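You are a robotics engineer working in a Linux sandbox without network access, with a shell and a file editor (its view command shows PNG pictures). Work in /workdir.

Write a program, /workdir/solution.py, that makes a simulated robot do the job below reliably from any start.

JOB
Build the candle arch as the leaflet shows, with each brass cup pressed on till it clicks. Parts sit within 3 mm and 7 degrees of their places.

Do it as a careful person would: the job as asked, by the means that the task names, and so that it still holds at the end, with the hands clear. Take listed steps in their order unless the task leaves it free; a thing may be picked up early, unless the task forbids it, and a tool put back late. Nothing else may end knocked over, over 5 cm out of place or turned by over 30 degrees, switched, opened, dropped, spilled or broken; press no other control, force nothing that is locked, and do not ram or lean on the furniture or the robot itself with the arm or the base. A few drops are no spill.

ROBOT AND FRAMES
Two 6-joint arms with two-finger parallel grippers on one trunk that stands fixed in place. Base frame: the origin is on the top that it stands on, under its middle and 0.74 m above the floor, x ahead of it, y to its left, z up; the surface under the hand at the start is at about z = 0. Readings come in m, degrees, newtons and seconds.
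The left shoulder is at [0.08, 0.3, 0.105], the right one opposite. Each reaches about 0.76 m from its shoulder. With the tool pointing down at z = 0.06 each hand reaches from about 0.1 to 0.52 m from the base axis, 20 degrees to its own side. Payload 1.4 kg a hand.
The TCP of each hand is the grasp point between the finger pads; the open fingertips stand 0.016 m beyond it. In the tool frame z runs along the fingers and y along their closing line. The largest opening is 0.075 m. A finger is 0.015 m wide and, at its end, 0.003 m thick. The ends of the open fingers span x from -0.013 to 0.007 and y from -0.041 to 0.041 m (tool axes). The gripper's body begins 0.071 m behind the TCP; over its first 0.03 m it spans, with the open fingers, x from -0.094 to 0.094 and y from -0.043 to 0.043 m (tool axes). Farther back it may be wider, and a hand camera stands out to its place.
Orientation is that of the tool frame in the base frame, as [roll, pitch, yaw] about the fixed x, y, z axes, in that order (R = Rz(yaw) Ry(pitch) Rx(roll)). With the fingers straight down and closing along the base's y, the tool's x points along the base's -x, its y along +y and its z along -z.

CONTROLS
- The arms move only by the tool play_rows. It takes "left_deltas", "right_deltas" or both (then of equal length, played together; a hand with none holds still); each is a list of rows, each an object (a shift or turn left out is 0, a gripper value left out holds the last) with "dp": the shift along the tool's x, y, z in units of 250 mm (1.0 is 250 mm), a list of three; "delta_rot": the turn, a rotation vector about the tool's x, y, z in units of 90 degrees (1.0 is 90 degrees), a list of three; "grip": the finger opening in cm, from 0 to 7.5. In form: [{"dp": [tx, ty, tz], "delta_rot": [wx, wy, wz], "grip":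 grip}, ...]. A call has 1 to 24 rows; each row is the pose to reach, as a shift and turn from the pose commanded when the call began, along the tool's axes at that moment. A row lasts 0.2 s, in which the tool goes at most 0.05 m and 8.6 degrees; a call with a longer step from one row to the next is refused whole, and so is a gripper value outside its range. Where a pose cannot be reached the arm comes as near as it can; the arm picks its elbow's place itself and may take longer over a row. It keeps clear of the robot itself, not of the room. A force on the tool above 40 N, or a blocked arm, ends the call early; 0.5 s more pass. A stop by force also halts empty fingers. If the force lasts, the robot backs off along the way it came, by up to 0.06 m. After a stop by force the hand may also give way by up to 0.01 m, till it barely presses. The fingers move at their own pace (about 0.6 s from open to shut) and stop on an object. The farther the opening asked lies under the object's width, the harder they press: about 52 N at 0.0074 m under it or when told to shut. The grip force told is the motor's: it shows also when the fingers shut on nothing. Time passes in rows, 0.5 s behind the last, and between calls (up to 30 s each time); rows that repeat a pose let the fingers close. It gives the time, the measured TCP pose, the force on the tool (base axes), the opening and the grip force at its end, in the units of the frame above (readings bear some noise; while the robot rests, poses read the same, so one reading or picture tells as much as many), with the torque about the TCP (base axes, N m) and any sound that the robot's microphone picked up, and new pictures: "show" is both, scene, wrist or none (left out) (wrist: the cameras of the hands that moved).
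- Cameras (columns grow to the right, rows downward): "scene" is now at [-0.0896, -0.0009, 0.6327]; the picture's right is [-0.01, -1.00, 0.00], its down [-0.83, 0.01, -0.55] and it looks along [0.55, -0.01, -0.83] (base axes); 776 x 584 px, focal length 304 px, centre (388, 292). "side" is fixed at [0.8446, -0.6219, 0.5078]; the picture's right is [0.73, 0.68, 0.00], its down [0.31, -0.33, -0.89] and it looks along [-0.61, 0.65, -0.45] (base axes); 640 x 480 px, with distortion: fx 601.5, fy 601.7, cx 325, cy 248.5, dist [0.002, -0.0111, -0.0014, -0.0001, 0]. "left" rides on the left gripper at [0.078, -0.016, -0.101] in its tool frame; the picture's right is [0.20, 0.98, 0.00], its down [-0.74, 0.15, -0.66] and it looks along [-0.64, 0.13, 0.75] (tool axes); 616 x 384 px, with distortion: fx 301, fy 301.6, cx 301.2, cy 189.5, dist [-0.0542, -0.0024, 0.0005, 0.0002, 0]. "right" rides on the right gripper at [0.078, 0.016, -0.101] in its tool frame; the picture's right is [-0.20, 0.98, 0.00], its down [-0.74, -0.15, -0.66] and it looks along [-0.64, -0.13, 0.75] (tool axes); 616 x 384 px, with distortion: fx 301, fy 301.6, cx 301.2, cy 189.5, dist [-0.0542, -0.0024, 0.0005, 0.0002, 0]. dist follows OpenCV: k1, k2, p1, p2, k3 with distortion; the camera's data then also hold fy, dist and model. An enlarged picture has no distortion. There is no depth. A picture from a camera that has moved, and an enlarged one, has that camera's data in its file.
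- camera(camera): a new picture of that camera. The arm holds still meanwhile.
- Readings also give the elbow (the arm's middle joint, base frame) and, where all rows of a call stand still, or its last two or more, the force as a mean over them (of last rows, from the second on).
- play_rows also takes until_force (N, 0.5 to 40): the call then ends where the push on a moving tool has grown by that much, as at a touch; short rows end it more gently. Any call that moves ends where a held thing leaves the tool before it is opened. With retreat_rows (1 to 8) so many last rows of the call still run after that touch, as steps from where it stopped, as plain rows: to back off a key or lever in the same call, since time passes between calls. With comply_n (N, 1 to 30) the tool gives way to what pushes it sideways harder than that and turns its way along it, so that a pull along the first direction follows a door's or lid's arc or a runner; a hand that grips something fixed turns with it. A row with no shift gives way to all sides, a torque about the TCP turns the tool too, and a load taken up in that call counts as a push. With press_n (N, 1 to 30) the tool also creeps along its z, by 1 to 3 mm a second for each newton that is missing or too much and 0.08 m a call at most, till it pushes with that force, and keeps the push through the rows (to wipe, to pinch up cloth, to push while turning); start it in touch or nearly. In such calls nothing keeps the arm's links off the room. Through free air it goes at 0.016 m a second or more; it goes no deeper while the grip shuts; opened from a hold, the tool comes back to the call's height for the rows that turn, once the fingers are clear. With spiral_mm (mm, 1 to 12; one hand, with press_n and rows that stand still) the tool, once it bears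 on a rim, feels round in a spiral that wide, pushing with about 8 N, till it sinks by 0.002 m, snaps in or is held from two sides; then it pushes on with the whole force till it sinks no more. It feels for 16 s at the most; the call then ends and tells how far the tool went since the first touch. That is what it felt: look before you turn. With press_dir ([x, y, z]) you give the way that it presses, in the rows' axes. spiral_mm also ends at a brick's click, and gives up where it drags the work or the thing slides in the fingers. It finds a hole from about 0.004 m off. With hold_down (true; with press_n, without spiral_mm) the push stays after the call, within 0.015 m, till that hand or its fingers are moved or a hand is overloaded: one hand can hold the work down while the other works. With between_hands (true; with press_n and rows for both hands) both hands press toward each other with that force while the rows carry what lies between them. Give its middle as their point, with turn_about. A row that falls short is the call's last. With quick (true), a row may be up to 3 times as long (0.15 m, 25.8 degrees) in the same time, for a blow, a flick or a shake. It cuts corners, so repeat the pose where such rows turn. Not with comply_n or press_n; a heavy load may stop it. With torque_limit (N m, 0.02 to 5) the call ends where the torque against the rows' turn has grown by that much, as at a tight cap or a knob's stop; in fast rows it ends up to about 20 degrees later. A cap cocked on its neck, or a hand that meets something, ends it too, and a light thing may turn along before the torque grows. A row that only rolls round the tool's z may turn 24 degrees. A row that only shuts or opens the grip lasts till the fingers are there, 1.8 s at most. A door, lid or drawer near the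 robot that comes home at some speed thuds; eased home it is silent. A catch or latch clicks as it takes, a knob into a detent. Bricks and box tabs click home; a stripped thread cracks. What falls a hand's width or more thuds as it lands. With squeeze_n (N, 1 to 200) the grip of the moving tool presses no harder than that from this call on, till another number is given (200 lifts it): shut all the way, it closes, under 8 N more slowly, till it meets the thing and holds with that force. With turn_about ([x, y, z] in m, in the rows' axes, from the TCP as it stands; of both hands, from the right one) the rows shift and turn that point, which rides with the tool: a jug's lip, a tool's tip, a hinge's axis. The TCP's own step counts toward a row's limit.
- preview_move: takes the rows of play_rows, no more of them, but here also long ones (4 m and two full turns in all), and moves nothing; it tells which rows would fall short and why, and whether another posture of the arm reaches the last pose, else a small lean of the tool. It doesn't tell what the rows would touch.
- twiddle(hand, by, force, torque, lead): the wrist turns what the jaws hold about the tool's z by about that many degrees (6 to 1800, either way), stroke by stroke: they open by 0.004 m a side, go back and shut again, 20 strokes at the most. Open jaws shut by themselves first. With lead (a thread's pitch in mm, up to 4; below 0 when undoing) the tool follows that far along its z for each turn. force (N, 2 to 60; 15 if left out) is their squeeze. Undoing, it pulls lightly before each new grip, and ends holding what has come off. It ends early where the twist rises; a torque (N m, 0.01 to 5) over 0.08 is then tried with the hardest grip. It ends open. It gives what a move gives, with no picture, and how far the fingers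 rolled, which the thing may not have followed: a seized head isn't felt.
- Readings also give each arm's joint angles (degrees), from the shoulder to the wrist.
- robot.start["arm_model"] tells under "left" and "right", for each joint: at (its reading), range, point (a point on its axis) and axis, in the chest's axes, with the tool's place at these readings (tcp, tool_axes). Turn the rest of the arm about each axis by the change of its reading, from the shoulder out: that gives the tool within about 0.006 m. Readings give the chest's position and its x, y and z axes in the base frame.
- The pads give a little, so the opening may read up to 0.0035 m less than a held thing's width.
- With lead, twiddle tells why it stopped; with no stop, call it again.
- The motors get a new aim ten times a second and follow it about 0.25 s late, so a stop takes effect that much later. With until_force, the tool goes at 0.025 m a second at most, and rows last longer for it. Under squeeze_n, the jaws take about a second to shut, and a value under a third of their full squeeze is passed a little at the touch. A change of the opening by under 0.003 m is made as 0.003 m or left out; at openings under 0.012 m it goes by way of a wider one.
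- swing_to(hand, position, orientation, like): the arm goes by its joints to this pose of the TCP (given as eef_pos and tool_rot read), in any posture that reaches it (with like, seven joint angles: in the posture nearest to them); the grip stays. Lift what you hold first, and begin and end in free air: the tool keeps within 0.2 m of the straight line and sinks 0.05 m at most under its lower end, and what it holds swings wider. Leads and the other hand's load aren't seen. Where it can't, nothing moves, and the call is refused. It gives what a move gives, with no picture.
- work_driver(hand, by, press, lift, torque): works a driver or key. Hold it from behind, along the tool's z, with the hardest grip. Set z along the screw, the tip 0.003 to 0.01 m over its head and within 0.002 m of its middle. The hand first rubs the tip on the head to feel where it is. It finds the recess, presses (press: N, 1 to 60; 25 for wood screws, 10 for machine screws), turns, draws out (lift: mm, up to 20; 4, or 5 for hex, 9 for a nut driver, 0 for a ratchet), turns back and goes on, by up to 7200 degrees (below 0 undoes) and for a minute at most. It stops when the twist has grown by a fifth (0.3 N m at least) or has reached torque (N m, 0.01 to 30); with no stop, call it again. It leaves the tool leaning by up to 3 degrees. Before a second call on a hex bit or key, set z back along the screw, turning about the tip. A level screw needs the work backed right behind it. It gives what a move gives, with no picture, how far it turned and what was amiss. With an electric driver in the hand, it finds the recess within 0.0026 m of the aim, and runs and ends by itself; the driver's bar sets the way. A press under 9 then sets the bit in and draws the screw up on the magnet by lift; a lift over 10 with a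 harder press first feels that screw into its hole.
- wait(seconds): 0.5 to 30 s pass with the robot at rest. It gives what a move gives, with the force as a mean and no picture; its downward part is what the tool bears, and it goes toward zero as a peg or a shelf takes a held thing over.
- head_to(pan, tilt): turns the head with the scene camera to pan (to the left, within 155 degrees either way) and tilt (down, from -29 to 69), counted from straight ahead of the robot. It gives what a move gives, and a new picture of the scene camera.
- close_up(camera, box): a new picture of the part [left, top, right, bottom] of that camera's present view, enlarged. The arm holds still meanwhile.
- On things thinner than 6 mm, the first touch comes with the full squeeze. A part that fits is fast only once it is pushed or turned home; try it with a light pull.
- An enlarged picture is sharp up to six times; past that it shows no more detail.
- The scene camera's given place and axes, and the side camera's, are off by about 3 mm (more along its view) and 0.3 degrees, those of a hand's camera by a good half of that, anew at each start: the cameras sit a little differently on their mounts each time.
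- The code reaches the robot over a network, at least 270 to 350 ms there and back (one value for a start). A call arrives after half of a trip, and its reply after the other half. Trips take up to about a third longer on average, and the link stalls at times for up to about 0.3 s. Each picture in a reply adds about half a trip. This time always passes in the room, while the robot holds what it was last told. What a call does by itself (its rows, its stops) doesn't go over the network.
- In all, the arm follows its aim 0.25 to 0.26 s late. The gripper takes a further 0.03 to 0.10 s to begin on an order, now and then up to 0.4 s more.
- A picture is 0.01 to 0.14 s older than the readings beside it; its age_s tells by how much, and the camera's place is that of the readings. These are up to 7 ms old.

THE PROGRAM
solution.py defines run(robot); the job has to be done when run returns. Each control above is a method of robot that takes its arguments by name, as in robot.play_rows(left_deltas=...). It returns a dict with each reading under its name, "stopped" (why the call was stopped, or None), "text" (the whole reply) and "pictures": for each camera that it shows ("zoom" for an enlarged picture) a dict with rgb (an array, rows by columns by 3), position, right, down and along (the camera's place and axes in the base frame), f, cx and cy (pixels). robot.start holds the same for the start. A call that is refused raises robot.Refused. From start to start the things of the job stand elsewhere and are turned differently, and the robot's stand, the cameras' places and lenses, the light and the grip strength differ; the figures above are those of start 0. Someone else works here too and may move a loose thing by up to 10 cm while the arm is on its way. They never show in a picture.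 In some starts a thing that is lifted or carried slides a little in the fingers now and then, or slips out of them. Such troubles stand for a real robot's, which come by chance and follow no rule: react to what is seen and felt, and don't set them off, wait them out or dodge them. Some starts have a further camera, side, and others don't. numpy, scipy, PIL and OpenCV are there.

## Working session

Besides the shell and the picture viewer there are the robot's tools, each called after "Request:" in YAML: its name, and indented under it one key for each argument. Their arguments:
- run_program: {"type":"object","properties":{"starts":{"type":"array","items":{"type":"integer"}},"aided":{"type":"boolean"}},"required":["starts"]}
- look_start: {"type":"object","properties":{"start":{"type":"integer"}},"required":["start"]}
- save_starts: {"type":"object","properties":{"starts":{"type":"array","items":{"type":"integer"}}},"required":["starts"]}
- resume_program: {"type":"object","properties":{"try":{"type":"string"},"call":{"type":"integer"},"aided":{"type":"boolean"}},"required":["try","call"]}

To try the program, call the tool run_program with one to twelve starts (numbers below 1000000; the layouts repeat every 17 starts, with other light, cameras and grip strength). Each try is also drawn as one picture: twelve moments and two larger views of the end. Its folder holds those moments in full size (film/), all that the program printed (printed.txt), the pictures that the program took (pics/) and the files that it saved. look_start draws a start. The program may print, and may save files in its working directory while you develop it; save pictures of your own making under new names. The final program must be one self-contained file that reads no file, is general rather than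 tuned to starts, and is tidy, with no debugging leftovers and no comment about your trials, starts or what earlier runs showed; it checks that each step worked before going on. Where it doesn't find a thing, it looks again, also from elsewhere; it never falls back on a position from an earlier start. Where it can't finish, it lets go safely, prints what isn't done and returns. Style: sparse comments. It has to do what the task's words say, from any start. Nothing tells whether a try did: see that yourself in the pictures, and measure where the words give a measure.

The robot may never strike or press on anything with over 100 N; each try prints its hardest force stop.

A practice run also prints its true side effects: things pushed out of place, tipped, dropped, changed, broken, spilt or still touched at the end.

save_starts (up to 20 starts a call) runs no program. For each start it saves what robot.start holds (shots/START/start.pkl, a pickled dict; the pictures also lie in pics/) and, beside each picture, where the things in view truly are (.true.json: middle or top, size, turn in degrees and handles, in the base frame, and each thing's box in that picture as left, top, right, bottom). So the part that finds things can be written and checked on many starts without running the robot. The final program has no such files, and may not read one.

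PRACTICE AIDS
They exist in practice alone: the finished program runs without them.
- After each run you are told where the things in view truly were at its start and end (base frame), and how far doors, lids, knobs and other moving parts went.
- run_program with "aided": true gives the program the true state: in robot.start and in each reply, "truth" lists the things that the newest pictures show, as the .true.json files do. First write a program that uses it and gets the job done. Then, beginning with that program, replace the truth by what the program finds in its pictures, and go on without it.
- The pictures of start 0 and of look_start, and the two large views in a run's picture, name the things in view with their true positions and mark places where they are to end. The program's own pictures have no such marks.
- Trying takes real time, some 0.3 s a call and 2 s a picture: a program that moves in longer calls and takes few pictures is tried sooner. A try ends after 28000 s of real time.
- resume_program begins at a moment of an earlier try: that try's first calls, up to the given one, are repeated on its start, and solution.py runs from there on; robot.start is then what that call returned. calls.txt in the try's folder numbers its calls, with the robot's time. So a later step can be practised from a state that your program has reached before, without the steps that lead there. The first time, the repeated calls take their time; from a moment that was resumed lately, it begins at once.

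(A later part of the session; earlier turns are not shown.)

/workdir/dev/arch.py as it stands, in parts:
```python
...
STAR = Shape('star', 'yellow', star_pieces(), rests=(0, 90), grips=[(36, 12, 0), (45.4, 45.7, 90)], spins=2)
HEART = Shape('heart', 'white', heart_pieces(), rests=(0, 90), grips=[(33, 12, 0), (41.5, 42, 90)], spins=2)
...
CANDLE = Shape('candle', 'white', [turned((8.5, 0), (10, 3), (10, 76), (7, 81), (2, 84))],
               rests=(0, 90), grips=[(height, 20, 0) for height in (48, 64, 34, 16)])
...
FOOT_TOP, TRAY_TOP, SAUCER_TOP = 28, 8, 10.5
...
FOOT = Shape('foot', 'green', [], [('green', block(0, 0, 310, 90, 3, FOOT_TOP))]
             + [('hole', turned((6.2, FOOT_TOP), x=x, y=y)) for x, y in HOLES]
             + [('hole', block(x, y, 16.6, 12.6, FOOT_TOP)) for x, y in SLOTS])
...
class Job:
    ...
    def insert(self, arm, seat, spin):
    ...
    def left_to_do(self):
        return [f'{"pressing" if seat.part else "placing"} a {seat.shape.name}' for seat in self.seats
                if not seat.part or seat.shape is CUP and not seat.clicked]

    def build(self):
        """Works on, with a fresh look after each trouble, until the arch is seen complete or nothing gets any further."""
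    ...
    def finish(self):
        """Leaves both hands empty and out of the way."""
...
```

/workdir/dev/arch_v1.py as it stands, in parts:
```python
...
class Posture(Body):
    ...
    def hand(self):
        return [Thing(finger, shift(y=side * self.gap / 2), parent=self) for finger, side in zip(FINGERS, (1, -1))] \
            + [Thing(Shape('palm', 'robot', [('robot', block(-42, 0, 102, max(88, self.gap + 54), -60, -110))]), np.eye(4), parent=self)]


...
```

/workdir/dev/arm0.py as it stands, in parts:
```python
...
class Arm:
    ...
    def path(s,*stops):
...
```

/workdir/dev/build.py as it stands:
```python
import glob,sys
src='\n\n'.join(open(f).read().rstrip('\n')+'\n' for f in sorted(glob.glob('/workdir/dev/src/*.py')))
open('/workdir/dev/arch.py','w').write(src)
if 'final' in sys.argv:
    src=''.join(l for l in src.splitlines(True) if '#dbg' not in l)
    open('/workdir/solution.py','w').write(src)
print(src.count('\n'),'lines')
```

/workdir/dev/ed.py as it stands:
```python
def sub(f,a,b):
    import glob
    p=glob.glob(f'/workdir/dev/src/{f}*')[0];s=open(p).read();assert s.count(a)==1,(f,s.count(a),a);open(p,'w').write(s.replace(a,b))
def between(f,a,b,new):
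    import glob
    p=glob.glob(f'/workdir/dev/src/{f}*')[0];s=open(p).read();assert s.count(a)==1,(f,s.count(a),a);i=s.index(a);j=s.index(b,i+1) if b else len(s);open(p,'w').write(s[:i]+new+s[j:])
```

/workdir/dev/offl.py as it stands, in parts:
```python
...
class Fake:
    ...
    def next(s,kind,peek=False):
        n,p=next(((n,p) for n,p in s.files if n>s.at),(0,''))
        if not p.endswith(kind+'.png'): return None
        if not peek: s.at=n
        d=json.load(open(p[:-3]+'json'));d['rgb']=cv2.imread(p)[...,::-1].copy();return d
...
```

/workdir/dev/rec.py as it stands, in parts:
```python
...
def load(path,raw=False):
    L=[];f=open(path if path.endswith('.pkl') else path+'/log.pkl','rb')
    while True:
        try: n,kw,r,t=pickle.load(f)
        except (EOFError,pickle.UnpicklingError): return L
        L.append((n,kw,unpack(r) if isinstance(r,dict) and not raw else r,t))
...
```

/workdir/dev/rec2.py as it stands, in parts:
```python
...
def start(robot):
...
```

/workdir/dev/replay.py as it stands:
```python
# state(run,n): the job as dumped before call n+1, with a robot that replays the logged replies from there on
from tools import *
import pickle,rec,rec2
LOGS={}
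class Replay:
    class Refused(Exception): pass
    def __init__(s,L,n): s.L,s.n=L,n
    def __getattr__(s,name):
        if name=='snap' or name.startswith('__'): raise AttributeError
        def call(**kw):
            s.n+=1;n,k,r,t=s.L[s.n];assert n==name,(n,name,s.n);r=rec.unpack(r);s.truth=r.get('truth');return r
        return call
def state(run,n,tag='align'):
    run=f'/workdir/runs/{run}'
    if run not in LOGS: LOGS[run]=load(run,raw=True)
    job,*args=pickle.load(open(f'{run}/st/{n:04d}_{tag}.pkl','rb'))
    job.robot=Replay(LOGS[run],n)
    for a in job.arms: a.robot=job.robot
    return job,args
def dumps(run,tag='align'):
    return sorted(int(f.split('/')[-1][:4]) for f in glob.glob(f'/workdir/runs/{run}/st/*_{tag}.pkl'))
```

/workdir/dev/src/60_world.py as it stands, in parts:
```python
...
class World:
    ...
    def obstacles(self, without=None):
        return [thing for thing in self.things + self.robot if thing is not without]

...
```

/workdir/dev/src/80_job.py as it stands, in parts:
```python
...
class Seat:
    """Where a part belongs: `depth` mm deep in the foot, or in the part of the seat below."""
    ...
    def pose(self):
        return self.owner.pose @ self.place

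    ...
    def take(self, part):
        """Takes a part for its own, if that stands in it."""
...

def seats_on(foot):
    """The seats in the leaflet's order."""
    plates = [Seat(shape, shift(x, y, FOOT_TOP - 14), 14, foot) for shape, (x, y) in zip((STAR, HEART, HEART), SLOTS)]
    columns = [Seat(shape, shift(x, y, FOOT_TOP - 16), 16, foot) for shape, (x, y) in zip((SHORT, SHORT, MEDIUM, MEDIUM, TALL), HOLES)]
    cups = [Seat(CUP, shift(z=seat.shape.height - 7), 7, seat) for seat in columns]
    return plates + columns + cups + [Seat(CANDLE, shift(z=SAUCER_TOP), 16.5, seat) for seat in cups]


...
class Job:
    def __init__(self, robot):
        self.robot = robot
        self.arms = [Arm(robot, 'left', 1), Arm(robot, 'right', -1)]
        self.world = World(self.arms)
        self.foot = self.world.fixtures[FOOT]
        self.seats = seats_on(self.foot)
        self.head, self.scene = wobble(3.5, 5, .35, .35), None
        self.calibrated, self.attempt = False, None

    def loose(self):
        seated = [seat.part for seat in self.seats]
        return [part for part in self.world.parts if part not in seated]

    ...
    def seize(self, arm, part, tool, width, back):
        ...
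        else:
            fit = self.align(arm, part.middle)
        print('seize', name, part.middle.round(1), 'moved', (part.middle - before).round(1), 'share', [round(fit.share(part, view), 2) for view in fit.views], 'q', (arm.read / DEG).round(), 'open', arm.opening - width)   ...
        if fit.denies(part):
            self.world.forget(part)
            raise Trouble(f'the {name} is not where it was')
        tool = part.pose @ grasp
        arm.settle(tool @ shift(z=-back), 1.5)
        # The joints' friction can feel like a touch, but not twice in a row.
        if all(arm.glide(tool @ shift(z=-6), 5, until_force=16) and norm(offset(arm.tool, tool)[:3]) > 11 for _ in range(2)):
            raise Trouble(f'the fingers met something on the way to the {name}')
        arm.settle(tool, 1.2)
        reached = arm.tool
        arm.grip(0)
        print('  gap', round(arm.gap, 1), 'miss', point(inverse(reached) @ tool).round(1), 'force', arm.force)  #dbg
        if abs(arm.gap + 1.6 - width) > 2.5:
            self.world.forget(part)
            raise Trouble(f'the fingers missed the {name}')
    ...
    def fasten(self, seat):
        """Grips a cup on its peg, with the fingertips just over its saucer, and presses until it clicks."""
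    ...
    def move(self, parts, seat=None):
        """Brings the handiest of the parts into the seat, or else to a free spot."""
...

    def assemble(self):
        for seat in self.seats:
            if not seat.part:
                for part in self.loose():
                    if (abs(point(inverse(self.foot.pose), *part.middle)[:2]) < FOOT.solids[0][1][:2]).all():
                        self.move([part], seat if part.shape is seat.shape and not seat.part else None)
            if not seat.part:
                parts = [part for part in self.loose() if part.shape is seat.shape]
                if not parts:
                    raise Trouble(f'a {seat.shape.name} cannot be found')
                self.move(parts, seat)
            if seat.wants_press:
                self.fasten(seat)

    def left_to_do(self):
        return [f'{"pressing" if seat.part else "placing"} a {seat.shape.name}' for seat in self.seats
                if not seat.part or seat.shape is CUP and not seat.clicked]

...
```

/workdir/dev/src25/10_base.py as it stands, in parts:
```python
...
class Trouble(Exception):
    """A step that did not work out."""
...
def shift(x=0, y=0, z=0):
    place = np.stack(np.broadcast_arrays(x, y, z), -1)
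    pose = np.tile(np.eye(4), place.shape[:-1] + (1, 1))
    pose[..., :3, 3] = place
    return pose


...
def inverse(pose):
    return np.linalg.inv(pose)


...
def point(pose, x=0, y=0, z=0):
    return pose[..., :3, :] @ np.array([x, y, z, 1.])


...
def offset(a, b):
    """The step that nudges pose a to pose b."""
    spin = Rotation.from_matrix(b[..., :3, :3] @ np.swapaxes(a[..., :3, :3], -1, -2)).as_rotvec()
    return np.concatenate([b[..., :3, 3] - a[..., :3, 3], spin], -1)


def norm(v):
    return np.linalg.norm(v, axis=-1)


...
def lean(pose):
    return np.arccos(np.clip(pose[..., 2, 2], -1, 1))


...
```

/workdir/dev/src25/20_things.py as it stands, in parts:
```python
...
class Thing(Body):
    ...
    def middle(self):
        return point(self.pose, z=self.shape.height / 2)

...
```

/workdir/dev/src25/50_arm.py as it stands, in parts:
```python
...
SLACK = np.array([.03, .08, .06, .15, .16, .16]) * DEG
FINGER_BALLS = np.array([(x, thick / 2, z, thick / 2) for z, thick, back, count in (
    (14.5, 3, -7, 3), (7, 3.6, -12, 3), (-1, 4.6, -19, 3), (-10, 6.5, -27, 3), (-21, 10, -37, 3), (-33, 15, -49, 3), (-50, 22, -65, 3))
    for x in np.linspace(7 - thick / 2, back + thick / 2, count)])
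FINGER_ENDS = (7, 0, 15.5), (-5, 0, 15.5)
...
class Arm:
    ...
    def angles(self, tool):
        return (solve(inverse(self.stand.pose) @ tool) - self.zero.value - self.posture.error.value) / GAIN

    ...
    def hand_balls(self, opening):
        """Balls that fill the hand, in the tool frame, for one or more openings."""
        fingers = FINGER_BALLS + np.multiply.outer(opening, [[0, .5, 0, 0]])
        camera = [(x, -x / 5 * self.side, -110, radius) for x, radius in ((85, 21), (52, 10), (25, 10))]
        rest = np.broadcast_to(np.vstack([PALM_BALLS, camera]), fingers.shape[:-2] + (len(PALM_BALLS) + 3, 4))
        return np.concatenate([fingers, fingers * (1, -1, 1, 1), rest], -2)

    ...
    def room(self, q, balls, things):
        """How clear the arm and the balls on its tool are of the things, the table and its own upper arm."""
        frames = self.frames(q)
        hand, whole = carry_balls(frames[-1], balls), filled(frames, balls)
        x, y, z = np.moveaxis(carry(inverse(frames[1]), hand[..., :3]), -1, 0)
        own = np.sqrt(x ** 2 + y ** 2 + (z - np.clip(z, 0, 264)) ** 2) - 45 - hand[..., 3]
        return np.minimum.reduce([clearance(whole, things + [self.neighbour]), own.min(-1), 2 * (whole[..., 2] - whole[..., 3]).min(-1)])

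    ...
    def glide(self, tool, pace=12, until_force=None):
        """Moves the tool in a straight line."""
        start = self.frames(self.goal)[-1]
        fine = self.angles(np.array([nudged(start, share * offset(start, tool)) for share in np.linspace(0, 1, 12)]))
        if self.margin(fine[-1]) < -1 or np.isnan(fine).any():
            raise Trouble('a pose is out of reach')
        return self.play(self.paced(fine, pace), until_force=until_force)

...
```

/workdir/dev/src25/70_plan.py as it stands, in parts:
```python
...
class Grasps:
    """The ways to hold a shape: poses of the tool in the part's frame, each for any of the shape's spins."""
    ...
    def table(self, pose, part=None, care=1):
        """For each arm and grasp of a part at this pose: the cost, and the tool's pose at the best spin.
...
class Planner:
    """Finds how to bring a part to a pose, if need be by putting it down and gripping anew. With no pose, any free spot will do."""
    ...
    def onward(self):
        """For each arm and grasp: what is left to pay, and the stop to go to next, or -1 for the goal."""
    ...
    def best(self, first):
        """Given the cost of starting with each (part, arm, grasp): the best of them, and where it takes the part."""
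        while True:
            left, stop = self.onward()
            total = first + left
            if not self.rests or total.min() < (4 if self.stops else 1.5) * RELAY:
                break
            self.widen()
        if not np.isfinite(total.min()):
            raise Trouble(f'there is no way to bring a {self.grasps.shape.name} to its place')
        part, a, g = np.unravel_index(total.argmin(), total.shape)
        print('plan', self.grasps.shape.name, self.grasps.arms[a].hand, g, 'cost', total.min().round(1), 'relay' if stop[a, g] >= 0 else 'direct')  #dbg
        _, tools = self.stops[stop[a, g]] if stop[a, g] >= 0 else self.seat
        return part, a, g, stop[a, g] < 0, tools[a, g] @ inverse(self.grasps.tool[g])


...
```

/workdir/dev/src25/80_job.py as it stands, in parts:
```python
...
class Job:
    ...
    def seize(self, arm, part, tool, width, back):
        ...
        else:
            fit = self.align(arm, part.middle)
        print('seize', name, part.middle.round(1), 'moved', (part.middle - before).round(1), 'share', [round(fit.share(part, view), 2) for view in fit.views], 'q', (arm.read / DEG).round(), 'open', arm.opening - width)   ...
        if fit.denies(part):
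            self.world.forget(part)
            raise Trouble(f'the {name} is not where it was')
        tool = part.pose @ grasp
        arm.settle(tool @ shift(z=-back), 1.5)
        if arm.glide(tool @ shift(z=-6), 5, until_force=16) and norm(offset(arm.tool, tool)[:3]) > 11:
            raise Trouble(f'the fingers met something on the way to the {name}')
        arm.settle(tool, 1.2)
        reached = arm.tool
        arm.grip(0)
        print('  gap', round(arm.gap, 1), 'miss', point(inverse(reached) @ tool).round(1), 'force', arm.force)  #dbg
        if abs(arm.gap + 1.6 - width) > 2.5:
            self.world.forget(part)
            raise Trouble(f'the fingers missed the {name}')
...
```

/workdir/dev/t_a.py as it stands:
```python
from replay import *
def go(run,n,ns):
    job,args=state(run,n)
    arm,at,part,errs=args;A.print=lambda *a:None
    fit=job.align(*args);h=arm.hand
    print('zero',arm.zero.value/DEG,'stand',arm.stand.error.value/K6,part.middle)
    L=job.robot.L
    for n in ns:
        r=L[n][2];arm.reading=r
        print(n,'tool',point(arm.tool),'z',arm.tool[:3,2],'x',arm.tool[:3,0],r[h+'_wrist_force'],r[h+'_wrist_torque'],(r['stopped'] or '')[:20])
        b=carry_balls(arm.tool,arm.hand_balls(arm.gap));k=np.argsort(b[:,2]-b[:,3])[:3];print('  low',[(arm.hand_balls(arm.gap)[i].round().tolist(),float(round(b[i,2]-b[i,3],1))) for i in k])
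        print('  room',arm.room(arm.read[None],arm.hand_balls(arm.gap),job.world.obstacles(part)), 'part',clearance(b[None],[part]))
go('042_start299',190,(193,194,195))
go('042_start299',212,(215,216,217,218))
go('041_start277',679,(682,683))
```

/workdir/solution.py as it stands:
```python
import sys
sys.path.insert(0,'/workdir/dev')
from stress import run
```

View /workdir/dev/m.png

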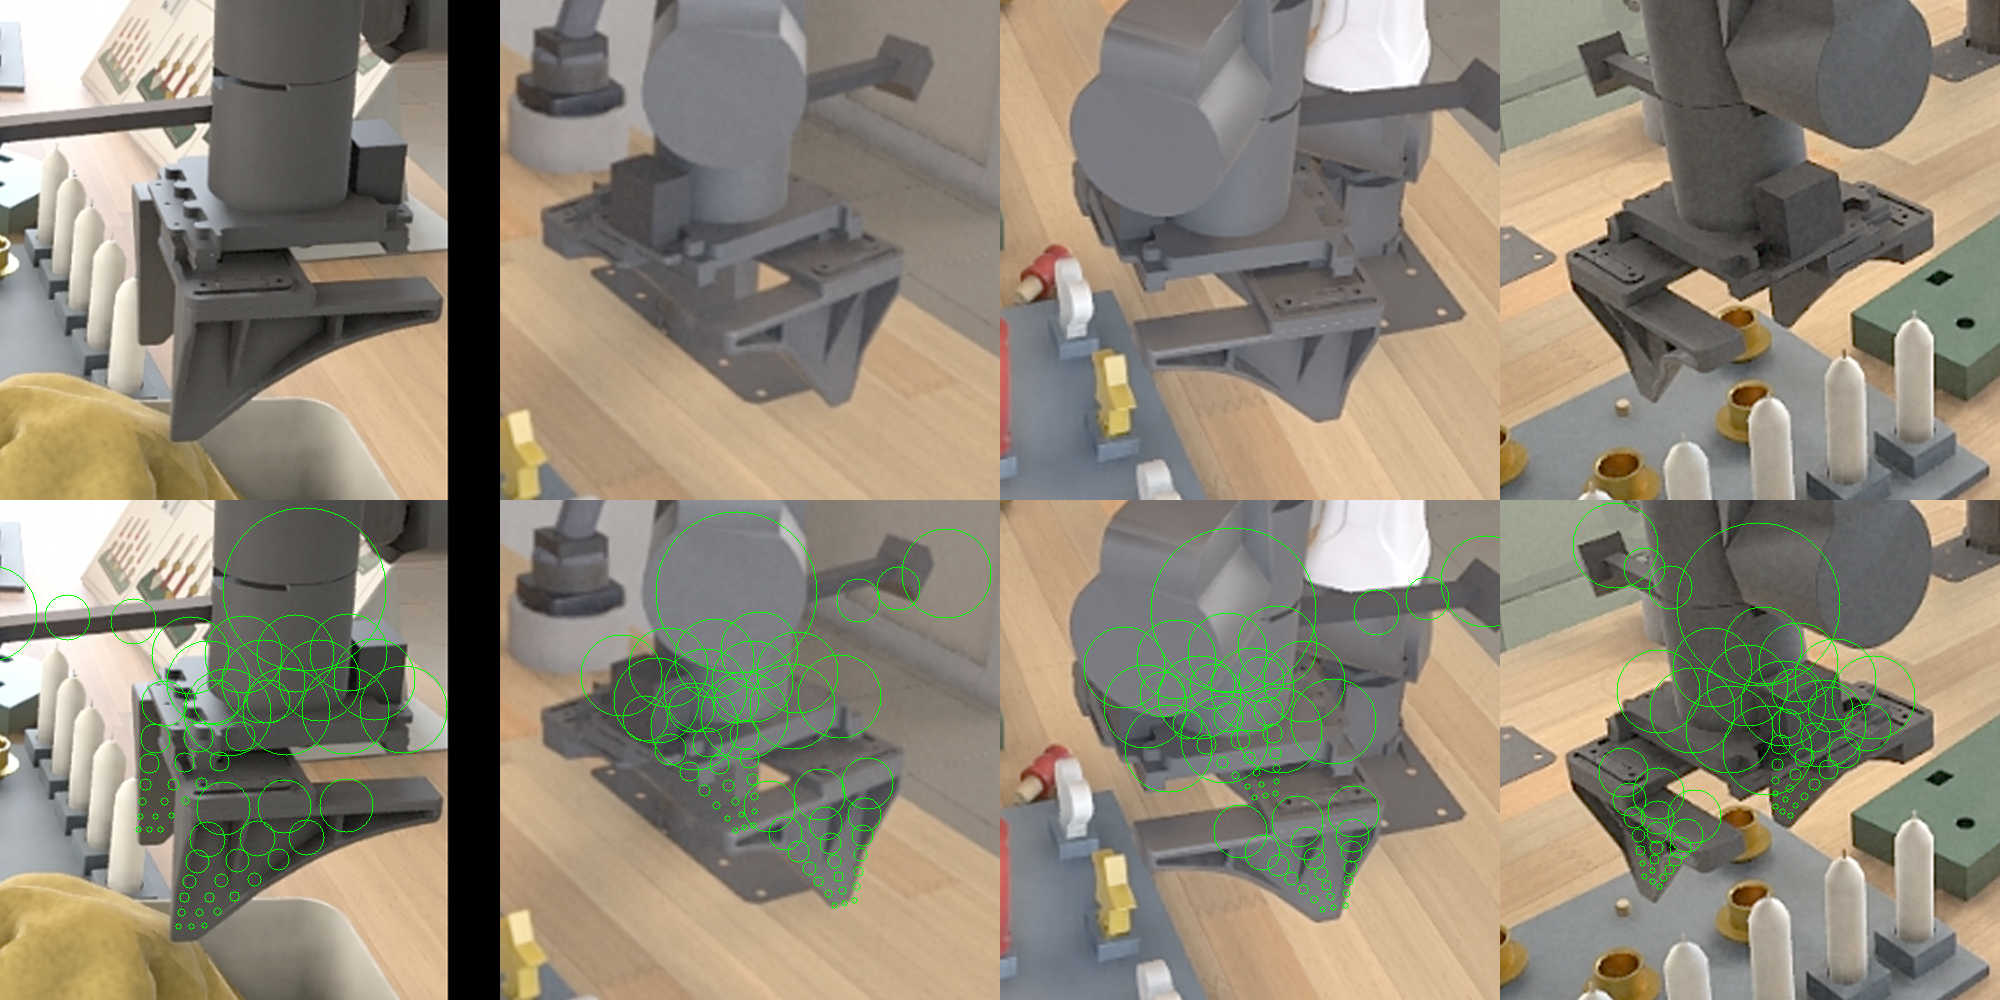

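```bash
cd /workdir/dev && export OMP_NUM_THREADS=1 OPENBLAS_NUM_THREADS=1 && cp -r src src26 && cat ed.py && python3 - <<'E'
from ed import *
sub('50','''FINGER_BALLS = np.array([(x, thick / 2, z, thick / 2) for z, thick, back, count in (
    (14.5, 3, -7, 3), (7, 3.6, -12, 3), (-1, 4.6, -19, 3), (-10, 6.5, -27, 3), (-21, 10, -37, 3), (-33, 15, -49, 3), (-50, 22, -65, 3))
    for x in np.linspace(7 - thick / 2, back + thick / 2, count)])''','''FINGER_BALLS = np.array([(x, thick / 2, z, thick / 2) for z, thick, back in (
    (14.5, 3, -7), (7, 3.6, -12), (-1, 4.6, -19), (-10, 6.5, -27), (-21, 10, -37), (-33, 15, -49), (-50, 22, -65))
    for x in np.linspace(7 - thick / 2, back + thick / 2, 3)] + [(-70, 11, -56, 11), (-86, 11, -57, 11)])''')
sub('80','''        # The joints' friction can feel like a touch, but not twice in a row.
        if all(arm.glide(tool @ shift(z=-6), 5, until_force=16) and norm(offset(arm.tool, tool)[:3]) > 11 for _ in range(2)):''','''        if arm.glide(tool @ shift(z=-6), 5, until_force=16) and norm(offset(arm.tool, tool)[:3]) > 11:''')
E
python3 build.py && python3 t_a.py | grep -v "^  low" | cut -c1-120; ls world*.pkl; tail -30 ../runs/042_start298/dbg.txt | cut -c1-200; ls ../runs/042_start298/st | tail -5
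```

```text
def sub(f,a,b):
    import glob
    p=glob.glob(f'/workdir/dev/src/{f}*')[0];s=open(p).read();assert s.count(a)==1,(f,s.count(a),a);open(p,'w').write(s.replace(a,b))
def between(f,a,b,new):
    import glob
    p=glob.glob(f'/workdir/dev/src/{f}*')[0];s=open(p).read();assert s.count(a)==1,(f,s.count(a),a);i=s.index(a);j=s.index(b,i+1) if b else len(s);open(p,'w').write(s[:i]+new+s[j:])
1763 lines
zero [ 0.03  0.85  0.28  3.48 -0.49 -2.09] stand [21.47  0.32 -1.28  0.28  0.05  0.  ] [172.18 439.14   5.56]
193 tool [137.5  474.6   39.17] z [ 0.5  -0.5  -0.71] x [ 0.51 -0.5   0.7 ] [0.5, 1.0, -0.9] [-0.01, 0.0, -0.02] 
  room [16.49] part [21.3]
194 tool [145.8 466.9  30.3] z [ 0.5  -0.49 -0.71] x [ 0.51 -0.49  0.7 ] [-0.1, -1.3, 1.0] [0.02, 0.02, 0.01] stopped in
  room [-1.31] part [8.2]
195 tool [146.   466.75  30.34] z [ 0.5  -0.49 -0.71] x [ 0.51 -0.49  0.7 ] [0.5, -2.0, 2.8] [0.27, 0.15, 0.1] stopped i
  room [-2.06] part [7.94]
zero [ 0.03  0.85  0.28  3.48 -0.49 -2.09] stand [21.47  0.32 -1.28  0.28  0.05  0.  ] [172.48 439.03   5.89]
215 tool [137.68 475.18  39.93] z [ 0.5  -0.49 -0.72] x [ 0.51 -0.5   0.7 ] [0.0, -1.2, 0.4] [0.01, -0.02, 0.02] 
  room [19.91] part [21.58]
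216 tool [138.04 473.45  41.4 ] z [ 0.5  -0.49 -0.71] x [ 0.51 -0.5   0.7 ] [-0.3, 0.0, -0.6] [0.01, 0.01, 0.02] 
  room [21.61] part [21.91]
217 tool [148.   463.73  30.31] z [ 0.5  -0.5  -0.71] x [ 0.51 -0.5   0.7 ] [0.4, -1.2, 0.1] [-0.03, 0.01, 0.0] stopped 
  room [-1.16] part [7.03]
218 tool [148.86 463.67  30.81] z [ 0.5  -0.5  -0.71] x [ 0.51 -0.5   0.7 ] [0.9, 0.4, 0.7] [-0.05, 0.0, 0.0] stopped in
  room [-0.78] part [6.57]
zero [-0.02  0.62  0.18  1.74 -0.92  5.89] stand [ 6.59 -1.86 -0.72  0.01  0.24 -0.  ] [166.11  63.03   5.54]
682 tool [193.53  34.2   47.11] z [-0.34  0.38 -0.86] x [-0.57  0.64  0.51] [0.9, -0.6, -0.4] [-0.03, 0.02, 0.06] 
  room [14.] part [22.68]
683 tool [188.32  41.21  29.55] z [-0.33  0.38 -0.87] x [-0.58  0.65  0.5 ] [-0.5, -1.2, 3.7] [-0.15, -0.39, -0.1] stopp
  room [1.04] part [5.05]
world0.pkl
world1.pkl
world10.pkl
world11.pkl
world13.pkl
world14.pkl
world16.pkl
world2.pkl
world3.pkl
world6.pkl
world7.pkl
world9.pkl
c124 review tall column [289. 395.  60.] [(0.88, 93)]
c124 review heart [220. 474.  34.] [(0.83, 70)]
c124 search: missing [] looks at []
c124 Trying again: there is no way to bring a star to its place.
c129 fixture foot [1.97 1.97 0.49]
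c129 fixture wood tray [2.32 2.32 1.2  0.55 0.52]
c129 fixture candle tray [2.92 2.92 0.93]
c129 fixture leaflet 1.6
c129 fixture basket 0.97
c129 review heart [218. 316.  33.] [(0.74, 67)]
c129 review star [255. 332.  13.] [(0.73, 70)]
c129 review cup [ 170. -216.   18.] [(0.71, 131), (0.72, 131)]
c129 review cup [ 232. -102.   16.] [(0.55, 110)]
c129 review short column [345. 509.  35.] [(0.83, 79)]
c129 review medium column [259. 481.  47.] [(0.88, 99)]
c129 review medium column [405. 479.  39.] [(0.82, 90)]
c129 review short column [322. 282.  35.] [(0.87, 75)]
c129 review cup [ 217. -317.   22.] [(0.64, 118)]
c129 review cup [ 308. -337.   22.] [(0.64, 109)]
c129 review cup [ 283. -193.   23.] [(0.63, 111), (0.62, 111)]
c129 review candle [ 359. -331.   50.] [(0.78, 50)]
c129 review candle [ 359. -283.   50.] [(0.8, 50)]
c129 review candle [ 359. -235.   50.] [(0.81, 50), (0.84, 50)]
c129 review candle [ 359. -187.   50.] [(0.77, 50), (0.8, 50)]
c129 review candle [ 359. -139.   50.] [(0.85, 50)]
c129 review tall column [289. 395.  60.] [(0.83, 93)]
c129 review heart [220. 474.  34.] [(0.85, 71)]
c129 search: missing [] looks at []
c129 Trying again: there is no way to bring a star to its place.
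c130 Not done: placing a star, placing a heart, placing a heart, placing a short column, placing a short column, placing a medium column, placing a medium column, placing a tall column, placing a cup,
0105_review.pkl
0110_review.pkl
0115_review.pkl
0120_review.pkl
0125_review.pkl
```

```bash
cd /workdir/dev && export OMP_NUM_THREADS=1 OPENBLAS_NUM_THREADS=1 && for d in ../runs/*/st; do s=${d%/st}; s=${s##*start}; echo "$((s%17)) ${d#../runs/} $(ls $d | grep -c align)"; done | sort -n -k1,1 | awk '{a[$1]=a[$1]" "$2"("$3")"} END{for(i=0;i<17;i++)print i,a[i]}' | sed 's,/st,,g'; cat wrapper.py; cat > t_d.py <<'E'
from replay import *
A.print=lambda *a:None
job,args=state('042_start298',125,'review')
W=job.world;star=[p for p in W.parts if p.shape is STAR][0]
G=Grasps(W,job.arms,STAR)
print(star.pose.round(2))
print('all',G.table(star.pose,star)[0].min())
W.parts=[p for p in W.parts if p.shape is not HEART]
print('no hearts',G.table(star.pose,star)[0].min())
W.parts=[star]
print('alone',G.table(star.pose,star)[0].min())
E
python3 t_d.py
```

```text
0  021_start136(0) 022_start153(36) 023_start153(4) 024_start153(3) 032_start187(88) 036_start221(77)
1  019_start120(1) 020_start120(79) 021_start137(0) 022_start154(5) 032_start188(81) 036_start222(77) 042_start290(84)
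2  021_start138(81) 042_start291(39)
3  021_start139(14) 035_start207(78) 040_start275(1) 041_start275(82)
4  022_start157(28)
5  022_start158(44) 035_start209(77) 035_start226(77) 040_start277(1) 041_start277(79)
6  021_start142(0) 032_start193(80) 036_start227(83) 040_start278(1) 041_start278(102)
7  021_start143(77) 040_start279(1) 041_start279(78)
8  022_start161(0)
9  021_start145(0) 032_start196(78) 036_start247(77) 042_start298(2)
10  021_start146(0) 032_start197(84) 036_start231(83) 042_start299(99)
11  022_start164(0) 040_start283(1) 041_start283(10)
12  021_start148(0)
13  019_start132(1) 020_start132(79) 021_start149(90) 042_start302(92)
14  021_start150(65) 035_start218(80) 040_start286(1) 041_start286(82)
15  035_start219(79) 035_start236(80)
16  021_start152(0) 032_start203(77) 036_start237(41) 042_start305(85)
import sys,traceback
sys.path.insert(0,'/workdir/dev')
import arch,rec2
def run(robot):
    dev=rec2.start(robot)
    try: arch.run(dev)
    except Exception:
        t=traceback.format_exc();open('crash.txt','w').write(t);print('CRASH',dev.n,*[l for l in t.splitlines() if '^^' not in l][-3:],sep='\n')
[[ -0.99  -0.     0.16 250.5 ]
 [  0.16   0.02   0.99 301.54]
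 [ -0.     1.    -0.02  13.35]
 [  0.     0.     0.     1.  ]]
all inf
no hearts 33.889929663114884
alone 29.559624907255028
```

```bash
cd /workdir/dev && sed -n 1,94p src/20_things.py; grep -n "def resting" -A16 src/60_world.py; grep -n "class Trouble" -B2 -A4 src/10_base.py
```

```text
# ---------------------------------------------------------------- shapes

def turned(*profile, x=0, y=0):
    a = np.arange(24) * 15 * DEG
    return np.vstack([np.c_[x + r * np.cos(a), y + r * np.sin(a), np.full(24, z)] for r, z in profile])


def block(x, y, length, width, *heights):
    u, v, z = grid(np.linspace(-.5, .5, 2 + int(length // 40)), np.linspace(-.5, .5, 2 + int(width // 40)), heights)
    return np.c_[x + u * length, y + v * width, z]


def plate(outline):
    return np.array([(x, y, z) for x, z in outline for y in (-6, 6)], float)


def solid(points):
    """Middle, half sizes and corner radius of the box or cylinder around the points."""
    middle, half = (points.max(0) + points.min(0)) / 2, np.ptp(points, axis=0) / 2
    radius = half[0] * (norm((points - middle)[:, :2]).max() < half[0] + .1)
    return middle, half - (radius, radius, 0), radius


class Shape:
    """Convex pieces, each with a colour. Flat pieces hide nothing.

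    A part can rest at the tilts in `rests`, and be gripped at each (height, width, spin) in `grips`.
    """

    def __init__(self, name, colour, pieces, flat=(), rests=(), grips=(), spins=36):
        self.name, self.colour, self.flat = name, colour, len(flat)
        self.pieces = list(flat) + [piece if isinstance(piece, tuple) else (colour, piece) for piece in pieces]
        self.points = np.vstack([points for _, points in self.pieces])
        self.height = self.points[:, 2].max()
        self.size = norm(self.points - (0, 0, self.height / 2)).max()
        self.solids = [solid(points) for colour, points in self.pieces if colour not in ('hole', 'bore')]
        self.balls = np.array([(*middle[:2], z, half[:2].max() + radius) for middle, half, radius in self.solids
                               for z in np.linspace(middle[2] - half[2], middle[2] + half[2], 2 + int(half[2] / 8))])
        skin = [np.vstack([points, (points + np.roll(points, 24, 0)) / 2]) for colour, points in self.pieces if colour != 'beech']
        skin = np.vstack([.93 * points + .07 * points.mean(0) for points in skin])
        self.skin = skin[np.linspace(0, len(skin) - 1, 71).astype(int)]
        self.rests, self.grips = np.array(rests) * DEG, grips
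        self.spins = turn(Z, np.arange(spins) * 2 * np.pi / spins)


def column(name, n, heights):
    return Shape(f'{name} column', 'red', [('beech', turned((4.5, 0), (6, 3), (6, 16))),
                                           turned((11, 16), (11, 20.5), (7.8, 22.5)),
                                           turned((7.8, 22.5), (11, 29), (11, n - 19), (7.8, n - 13)),
                                           turned((7.8, n - 13), (11, n - 11), (11, n - 7)),
                                           ('beech', turned((4.5, n - 7), (4.5, n - 2), (3.2, n)))],
                 rests=(0, 90), grips=[(height, 22, 0) for height in (*heights, n - 10, 22)])


def star_pieces():
    a = np.arange(12) * 36 * DEG
    r = np.where(np.arange(12) % 2, 12, 24)
    rim = np.c_[r * np.sin(a), 38 + r * np.cos(a)]
    return [TAB, plate([(-3.8, 16), (3.8, 16), (-3.8, 28), (3.8, 28)])] + \
        [plate([(0, 38), *rim[k:k + 3]]) for k in range(1, 10, 2)]


def heart_pieces():
    a = np.arange(16) * 22.5 * DEG
    lobe = [(0, 18), (8, 18), *np.c_[10.5 + 10.5 * np.cos(a), 41.5 + 10.5 * np.sin(a)]]
    return [TAB, plate([(-8, 16), (8, 16), (-8, 20), (8, 20)]), plate(lobe), plate(lobe) * (-1, 1, 1)]


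TAB = np.vstack([block(0, 0, 13, 9, 0), block(0, 0, 16, 12, 3, 16)])
SHORT, MEDIUM, TALL = column('short', 54, (33, 39)), column('medium', 78, (45, 57, 34)), column('tall', 104, (62, 82, 42))
COLUMNS = SHORT, MEDIUM, TALL
STAR = Shape('star', 'yellow', star_pieces(), rests=(0, 90), grips=[(36, 12, 0), (45.4, 45.7, 90)], spins=2)
HEART = Shape('heart', 'white', heart_pieces(), rests=(0, 90), grips=[(33, 12, 0), (41.5, 42, 90)], spins=2)
CUP = Shape('cup', 'brass', [('wall', turned((10, 0), (10, 9))), turned((20, 9), (20, 10.5)),
                             ('wall', turned((13, 10.5), (13, 26.5))), ('bore', turned((10.5, 26.5)))],
            rests=(0, 48, 113, 180), grips=[(22, 26, 0), (20, 26, 0), (2.5, 20, 0)])
CANDLE = Shape('candle', 'white', [turned((8.5, 0), (10, 3), (10, 76), (7, 81), (2, 84))],
               rests=(0, 90), grips=[(height, 20, 0) for height in (48, 64, 34, 16)])
KIT = {STAR: 1, HEART: 2, SHORT: 2, MEDIUM: 2, TALL: 1, CUP: 5, CANDLE: 5}

FOOT_TOP, TRAY_TOP, SAUCER_TOP = 28, 8, 10.5
HOLES = [(x, 17) for x in (-120, 120, -60, 60, 0)]
SLOTS = [(x, -27) for x in (0, -90, 90)]
FOOT = Shape('foot', 'green', [], [('green', block(0, 0, 310, 90, 3, FOOT_TOP))]
             + [('hole', turned((6.2, FOOT_TOP), x=x, y=y)) for x, y in HOLES]
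             + [('hole', block(x, y, 16.6, 12.6, FOOT_TOP)) for x, y in SLOTS])

COLUMN_HOLDERS = [(0, 0), (-85, 0), (85, 0), (-45, 68), (45, 68)]
PLATE_HOLDERS = [(-80, -68), (0, -68), (80, -68)]
CANDLE_HOLDERS = [(x, 70) for x in (-96, -48, 0, 48, 96)]
CUP_PEGS = [(-42, -5), (42, -5), (-82, -72), (0, -72), (82, -72)]
SLAB = [('slate', block(0, 0, 240, 210, 0, TRAY_TOP))]
WOOD_TRAY = Shape('wood tray', 'slate', [
    piece for x, y in COLUMN_HOLDERS for piece in (block(x, y, 24, 24, 8, 21), ('hole', turned((7, 21), x=x, y=y)))] + [
138:    def resting(self, shape, where):
139-        """Poses of a part with its middle at (x, y) and turned by (heading, tilt, spin), let down on what is below."""
140-        x, y, yaw, tilt, spin = where.T
141-        pose = shift(x, y) @ turn(Z, yaw) @ turn(X, tilt) @ turn(Z, spin) @ shift(z=-shape.height / 2)
142-        points = carry(pose, shape.points[::1 + len(shape.points) // 130])
143-        return raised(pose, (self.floor(points) - points[..., 2]).max(-1))
144-
145-    def sink(self, part):
146-        """Notes how deep a part stands in a hole."""
147-        rims = [carry(thing.pose, points).mean(0) - point(part.pose) for thing in self.things
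148-                for colour, points in thing.shape.pieces if colour in ('hole', 'bore')]
149-        part.sunk = max([0] + [rim[2] for rim in rims if norm(rim[:2]) < 4 and rim[2] < 20 and lean(part.pose) < .2])
150-
151-    def find_fixtures(self, scene, tiles):
152-        """Finds the foot, trays, leaflet and basket. What stands in them goes with them."""
153-        found, self.table = [], self.table or table_top(scene)
154-        for shape, thing in self.fixtures.items():
10-
11-
12:class Trouble(Exception):
13-    """A step that did not work out."""
14-
15-
16-# ---------------------------------------------------------------- poses
```

```bash
cd /workdir/dev && export OMP_NUM_THREADS=1 OPENBLAS_NUM_THREADS=1 && python3 - <<'E'
from ed import *
sub('10','''    """A step that did not work out."""
''','''    """A step that did not work out."""


class NoWay(Trouble):
    """A step for which no plan was found."""
''')
sub('70',"raise Trouble(f'there is no way to bring","raise NoWay(f'there is no way to bring")
sub('80','''def seats_on(foot):
    """The seats in the leaflet's order."""''','''def steps_on(foot):
    """The seats that each of the leaflet's steps fills."""''')
sub('80','''    return plates + columns + cups + [Seat(CANDLE, shift(z=SAUCER_TOP), 16.5, seat) for seat in cups]''',
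'''    return plates, columns, cups, [Seat(CANDLE, shift(z=SAUCER_TOP), 16.5, seat) for seat in cups]''')
sub('80','''        self.seats = seats_on(self.foot)
''','''        self.steps = steps_on(self.foot)
        self.seats = [seat for step in self.steps for seat in step]
''')
between('80','''    def assemble(self):''','''    def left_to_do''','''    def clear_foot(self, seat):
        """Takes loose parts off the foot, one that fits the seat into it."""
        for part in self.loose():
            if (abs(point(inverse(self.foot.pose), *part.middle)[:2]) < FOOT.solids[0][1][:2]).all():
                self.move([part], seat if part.shape is seat.shape and not seat.part else None)

    def make_room(self, shape, step):
        """Takes away the loose part that is nearest to one of this shape, into its seat if the step has that."""
        gaps = {other: norm(other.middle - part.middle) for part in self.loose(shape) for other in self.loose()
                if other.shape is not shape and norm(other.middle - part.middle) < 110}
        if gaps:
            other = min(gaps, key=gaps.get)
            self.move([other], next((seat for seat in step if seat.shape is other.shape and not seat.part), None))

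    def fill(self, seat, step):
        if not self.loose(seat.shape):
            raise Trouble(f'a {seat.shape.name} cannot be found')
        try:
            self.move(self.loose(seat.shape), seat)
        except NoWay:
            self.make_room(seat.shape, step)
            raise

    def assemble(self):
        for step in self.steps:
            for seat in step:
                if not seat.part:
                    self.clear_foot(seat)
                if not seat.part:
                    self.fill(seat, step)
                if seat.wants_press:
                    self.fasten(seat)

''')
sub('80','''    def loose(self):
        seated = [seat.part for seat in self.seats]
        return [part for part in self.world.parts if part not in seated]''','''    def loose(self, shape=None):
        seated = [seat.part for seat in self.seats]
        return [part for part in self.world.parts if part not in seated and shape in (None, part.shape)]''')
E
python3 build.py; cat rec2.py | head -70; cat stress.py; grep -n "review\|head_to" ../runs/042_start298/calls.txt | tail -5; sed -n 122,132p ../runs/042_start298/calls.txt | cut -c1-150
```

```text
1787 lines
# dev robot: records calls, dumps the job's state before each align, draws overlays, compares with the truth
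import pickle,os,cv2,numpy as np,builtins
from rec import Rec
import tools as T,arch as A
from arch import *
A.View.__getstate__=lambda s:{k:v for k,v in s.__dict__.items() if k not in('rgb','light','maps')}
class Dev(Rec):
    k=0;truth=[]
    def __reduce__(s): return (int,())
    def __getattr__(s,n):
        if n.startswith('__'): raise AttributeError
        f=Rec.__getattr__(s,n)
        def call(**kw):
            r=f(**kw)
            if r.get('truth'): s.truth=(r['truth']+s.truth)[:len(r['truth'])+(len(s.last) if n=='close_up' and s.was=='camera' else 0)];s.last=r['truth']
            s.was=n
            return r
        return call
    def dump(s,tag,*x):
        os.makedirs('st',exist_ok=True)
        for a in x[0].arms: a.reading={k:v for k,v in a.reading.items() if k!='pictures'}
        pickle.dump(x,open(f'st/{s.n:04d}_{tag}.pkl','wb'))
    def snap(s,job,arm,fit,part):
        a,b=T.overlay(fit.views[0],fit.scene,1.5),T.overlay(fit.views[1],fit.scene,1)
        cv2.imwrite(f'fit_c{s.n}.jpg',np.hstack([a,b[:576]]),[cv2.IMWRITE_JPEG_QUALITY,88])
        A.print(f'    [fit c{s.n}]',compare(job,arm,part,s.truth))
def compare(job,arm,part,truth):
    F=[t for t in truth if 'foot' in t['name']]
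    if part is None or not F: return ''
    H=44 if part.shape is CANDLE else part.shape.height/2;c=point(part.pose,z=H)+np.array(F[0]['centre'])*1000-point(job.foot.pose,z=14)
    C=[t for t in truth if T.NAMES[t['name']] is part.shape and norm(np.array(t['centre'])*1000-c)<25]
    if not C: return ''
    t=min(C,key=lambda t:norm(np.array(t['centre'])*1000-c))
    return f"true-est {((np.array(t['centre'])*1000-c)@turn(Z,heading(arm.tool,Y)-np.pi/2)[:3,:3]).round(1)} tilt {t['tilt']} est {round(lean(part.pose)/DEG)}"
def start(robot):
    np.set_printoptions(suppress=True,linewidth=200,legacy='1.25')
    dev=Dev(robot);f=open('dbg.txt','w',buffering=1)
    def log(*a):
        builtins.print(f'c{dev.n}',*a,file=f)
        if str(a[0]).startswith(('Trying','Not done','The candle')): builtins.print(f'c{dev.n}',*a)
    A.print=log
    for name in('align','review','survey'):
        def wrap(g,name=name):
            def h(s,*a):
                dev.dump(name,s,*a);return g(s,*a)
            return h
        setattr(A.Job,name,wrap(getattr(A.Job,name)))
    return dev
# practice only: false alarms after insertions and deliberate releases in mid-carry, to exercise the recovery code
import sys,traceback,random
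sys.path.insert(0,'/workdir/dev')
import arch as A,rec2
def run(robot,p_drop=.12,p_alarm=.03):
    dev=rec2.start(robot);rnd=random.Random(int(abs(robot.start['left_eef_pos'][0])*1e5+abs(robot.start['right_eef_pos'][2])*1e7))
    play,leave=A.Arm.play,A.Job.leave
    def play2(arm,goals,*a,**k):
        if arm.load and len(goals)>6 and sys._getframe(1).f_code.co_name=='travel' and rnd.random()<p_drop:
            play(arm,goals[:max(1,int(len(goals)*rnd.uniform(.1,1.05)))]);name=arm.load.shape.name;A.print('Trying: TEST DROP',name,arm.load and A.point(arm.tool).round())
            load,arm.load=arm.load,None;arm.grip(arm.width+8);arm.grip(0);arm.load=load
            raise A.Trouble(f'the {name} left the fingers')
        return play(arm,goals,*a,**k)
    def leave2(job,arm,pose,*sunk):
        part=leave(job,arm,pose,*sunk)
        if sunk and rnd.random()<p_alarm:
            job.world.forget(part);raise A.Trouble('TEST ALARM '+part.shape.name)
        return part
    A.Arm.play,A.Job.leave=play2,leave2
    try: A.run(dev)
    except Exception:
        t=traceback.format_exc();open('crash.txt','w').write(t);print('CRASH',dev.n,*[l for l in t.splitlines() if '^^' not in l][-3:],sep='\n')
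106:106 283.3 s head_to
111:111 296.1 s head_to
116:116 308.6 s head_to
121:121 320.9 s head_to
126:126 333.2 s head_to
122 321.7 s close_up
123 322.4 s close_up
124 323.1 s close_up
125 331.9 s wait
126 333.2 s head_to
127 333.9 s close_up
128 334.6 s close_up
129 335.2 s close_up
130 344.6 s wait
```

```bash
cd /workdir/dev && export OMP_NUM_THREADS=1 OPENBLAS_NUM_THREADS=1 && cat > t_plan.py <<'E'
# offline: plan the whole job from the first dump of a run, with and without the finger tails
from replay import *
A.print=lambda *a:None
NEW=A.FINGER_BALLS
for run in sys.argv[1:]:
  for tag,balls in (('old',NEW[:-2]),('new',NEW)):
    A.FINGER_BALLS=balls
    try: job=pickle.load(open(f'/workdir/runs/{run}/st/{dumps(run)[0]:04d}_align.pkl','rb'))[0]
    except Exception as e: print(run,'cannot load',repr(e)[:80]);break
    W,arms=job.world,job.arms;out='';t0=time.time();sums=0
    for seat in job.seats:
        c=job.loose(seat.shape);G=Grasps(W,arms,seat.shape);goal=seat.pose;P=Planner(G,goal);line=''
        for _ in range(4):
            costs,tools=zip(*(G.table(p.pose,p) for p in c))
            try: k,a,g,direct,pose=P.best(np.array(costs))
            except Trouble: line+=' FAIL';k=0;direct=False;break
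            tot=(np.array(costs)+P.onward()[0]).min();line+=f' {arms[a].hand[0]}{tot:.0f}'
            if _==0: sums+=tot;first=tot
            if direct: break
            c[k].put(pose);c=[c[k]]
        c[k].put(seat.place,parent=seat.owner);seat.take(c[k])
        if seat.shape is CUP:
            cs,_=G.table(seat.part.pose,seat.part);cs[:,G.pinch[:,2,3]<SAUCER_TOP]=np.inf
            if cs.min()>8: line+=f' press{cs.min():.0f}'
        if len(line)>4 or first>11: out+=f' |{seat.shape.name[:4]}{line}'
    print(run[-3:],int(run.split('start')[1])%17,tag,f'sum {sums:.0f} {time.time()-t0:.0f}s',out,flush=True)
E
timeout 570 python3 t_plan.py 036_start221 042_start290 042_start291 041_start275 022_start157 041_start277 041_start278 041_start279 042_start298 042_start299 041_start283 042_start302 041_start286 035_start236 042_start305
```

```text
221 0 old sum 83 29s 
221 0 new sum 83 30s 
290 1 old sum 72 28s 
290 1 new sum 72 29s 
291 2 old sum 90 100s  |shor l25 l7
291 2 new sum 90 104s  |shor l25 l7
275 3 old sum 63 33s 
275 3 new sum 63 32s Traceback (most recent call last):
  File "/workdir/dev/t_plan.py", line 12, in <module>
    c=job.loose(seat.shape);G=Grasps(W,arms,seat.shape);goal=seat.pose;P=Planner(G,goal);line=''
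                                                                         ~~~~~~~^^^^^^^^
  File "/workdir/dev/arch.py", line 1167, in __init__
    self.seat = None if goal is None else grasps.table(goal, care=5 if grasps.shape is CUP else 1)
                                          ~~~~~~~~~~~~^^^^^^^^^^^^^^^^^^^^^^^^^^^^^^^^^^^^^^^^^^^^
  File "/workdir/dev/arch.py", line 1137, in table
    costs = np.array([self.costs(arm, tools, self.world.obstacles(part), care) for arm in self.arms])
                      ~~~~~~~~~~^^^^^^^^^^^^^^^^^^^^^^^^^^^^^^^^^^^^^^^^^^^^^^
  File "/workdir/dev/arch.py", line 1155, in costs
    cost += care * (2.5 * arm.screens(q[0]) + (outreach(q[0]) / 430) ** 4)
                          ~~~~~~~~~~~^^^^^^
  File "/workdir/dev/arch.py", line 717, in screens
    return ramp((norm(np.cross(balls[..., :3] - at, unit(self.head - at))) - balls[..., 3]).min(-1), 25, 0)
                                                         ^^^^^^^^^
AttributeError: 'Arm' object has no attribute 'head'. Did you mean: 'read'?
```

```bash
cd /workdir/dev && export OMP_NUM_THREADS=1 OPENBLAS_NUM_THREADS=1 && sed -i "s/for tag,balls in (('old',NEW\[:-2\]),('new',NEW)):/for tag,balls in (('new',NEW),):/" t_plan.py && timeout 575 python3 t_plan.py 041_start277 041_start278 041_start279 042_start298 042_start299 041_start283 042_start302 041_start286 035_start236 042_start305
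```

```text
277 5 new sum 72 31s 
278 6 new sum 106 35s  |hear r13 |shor l29
279 7 new sum 99 47s  |medi l34
298 9 new sum 69 36s 
299 10 new sum 86 121s  |medi l24 l4
283 11 new sum 69 31s 
302 13 new sum 102 136s  |medi l25 l6
286 14 new sum 111 129s  |medi l25 r6 |cup r12 |cup r11
```

```bash
cd /workdir/dev && export OMP_NUM_THREADS=1 OPENBLAS_NUM_THREADS=1 && cat > t_e.py <<'E'
from replay import *
A.print=lambda *a:None
NEW=A.FINGER_BALLS
for run,shape in (('041_start278',SHORT),('041_start279',MEDIUM)):
  for tag,balls in (('old',NEW[:-2]),('new',NEW)):
    A.FINGER_BALLS=balls
    job=pickle.load(open(f'/workdir/runs/{run}/st/{dumps(run)[0]:04d}_align.pkl','rb'))[0]
    W,arms=job.world,job.arms
    W.parts=[p for p in W.parts if p.shape not in (STAR,HEART) and not(shape is MEDIUM and p.shape is SHORT)]
    part=max(job.loose(shape),key=lambda p:lean(p.pose));W.parts=[p for p in W.parts if p is part or p.shape is not shape]
    seat=[s for s in job.seats if s.shape is shape][1]
    G=Grasps(W,arms,shape);P=Planner(G,seat.pose);costs,tools=G.table(part.pose,part)
    k,a,g,direct,pose=P.best(costs[None]);A.FINGER_BALLS=NEW
    q=arms[a].angles(tools[a,g])
    print(run,tag,part.middle.round(),round(lean(part.pose)/DEG),'direct',direct,'pick',costs[a,g].round(1),'min pick',costs.min().round(1),'seat',P.seat[0][a,g].round(1),'room',arms[a].room(q[None],arms[a].hand_balls(28),W.obstacles(part)).round(1),'q',(q/DEG).round(),'z',tools[a,g][:3,2].round(2),'x',tools[a,g][:3,0].round(2),'h',G.pinch[g][2,3],flush=True)
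E
timeout 575 python3 t_e.py
```

```text
041_start278 old [471. 299.  10.] 91 direct True pick 15.1 min pick 3.2 seat 6.9 room [4.7] q [ 18.  49. -21.  72. -32. -49.] z [-0.03 -0.53 -0.85] x [-0.36 -0.78  0.5 ] h 33.0
041_start278 new [471. 299.  10.] 91 direct True pick 15.1 min pick 3.2 seat 6.9 room [4.7] q [ 18.  49. -21.  72. -32. -49.] z [-0.03 -0.53 -0.85] x [-0.36 -0.78  0.5 ] h 33.0
041_start279 old [282. 605.  11.] 90 direct True pick 28.3 min pick 2.5 seat 5.7 room [1.8] q [ 70.  48. -21.  74. -28. -13.] z [ 0.37 -0.33 -0.87] x [ 0.01 -0.93  0.36] h 57.0
041_start279 new [282. 605.  11.] 90 direct True pick 28.3 min pick 2.5 seat 5.7 room [1.8] q [ 70.  48. -21.  74. -28. -13.] z [ 0.37 -0.33 -0.87] x [ 0.01 -0.93  0.36] h 57.0
```

```bash
cd /workdir && cat > dev/res.py <<'E'
import sys,traceback,pickle
sys.path.insert(0,'/workdir/dev')
import arch as A,rec2,tools
def run(robot,path='/workdir/runs/042_start298/st/0125_review.pkl'):
    dev=rec2.start(robot)
    job=pickle.load(open(path,'rb'))[0];job.robot=dev
    for a in job.arms: a.robot=dev;a.reading=robot.start
    s=job.seats;job.steps=s[:3],s[3:8],s[8:13],s[13:]
    try:
        job.build();job.finish();A.print('Not done:' if job.left_to_do() else 'The candle arch is built.',job.left_to_do())
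    except Exception:
        t=traceback.format_exc();open('crash.txt','w').write(t);print('CRASH',dev.n,*[l for l in t.splitlines() if '^^' not in l][-3:],sep='\n')
E
cat > solution.py <<'E'
import sys
sys.path.insert(0,'/workdir/dev')
from res import run
E
```

```text
(no output)
```

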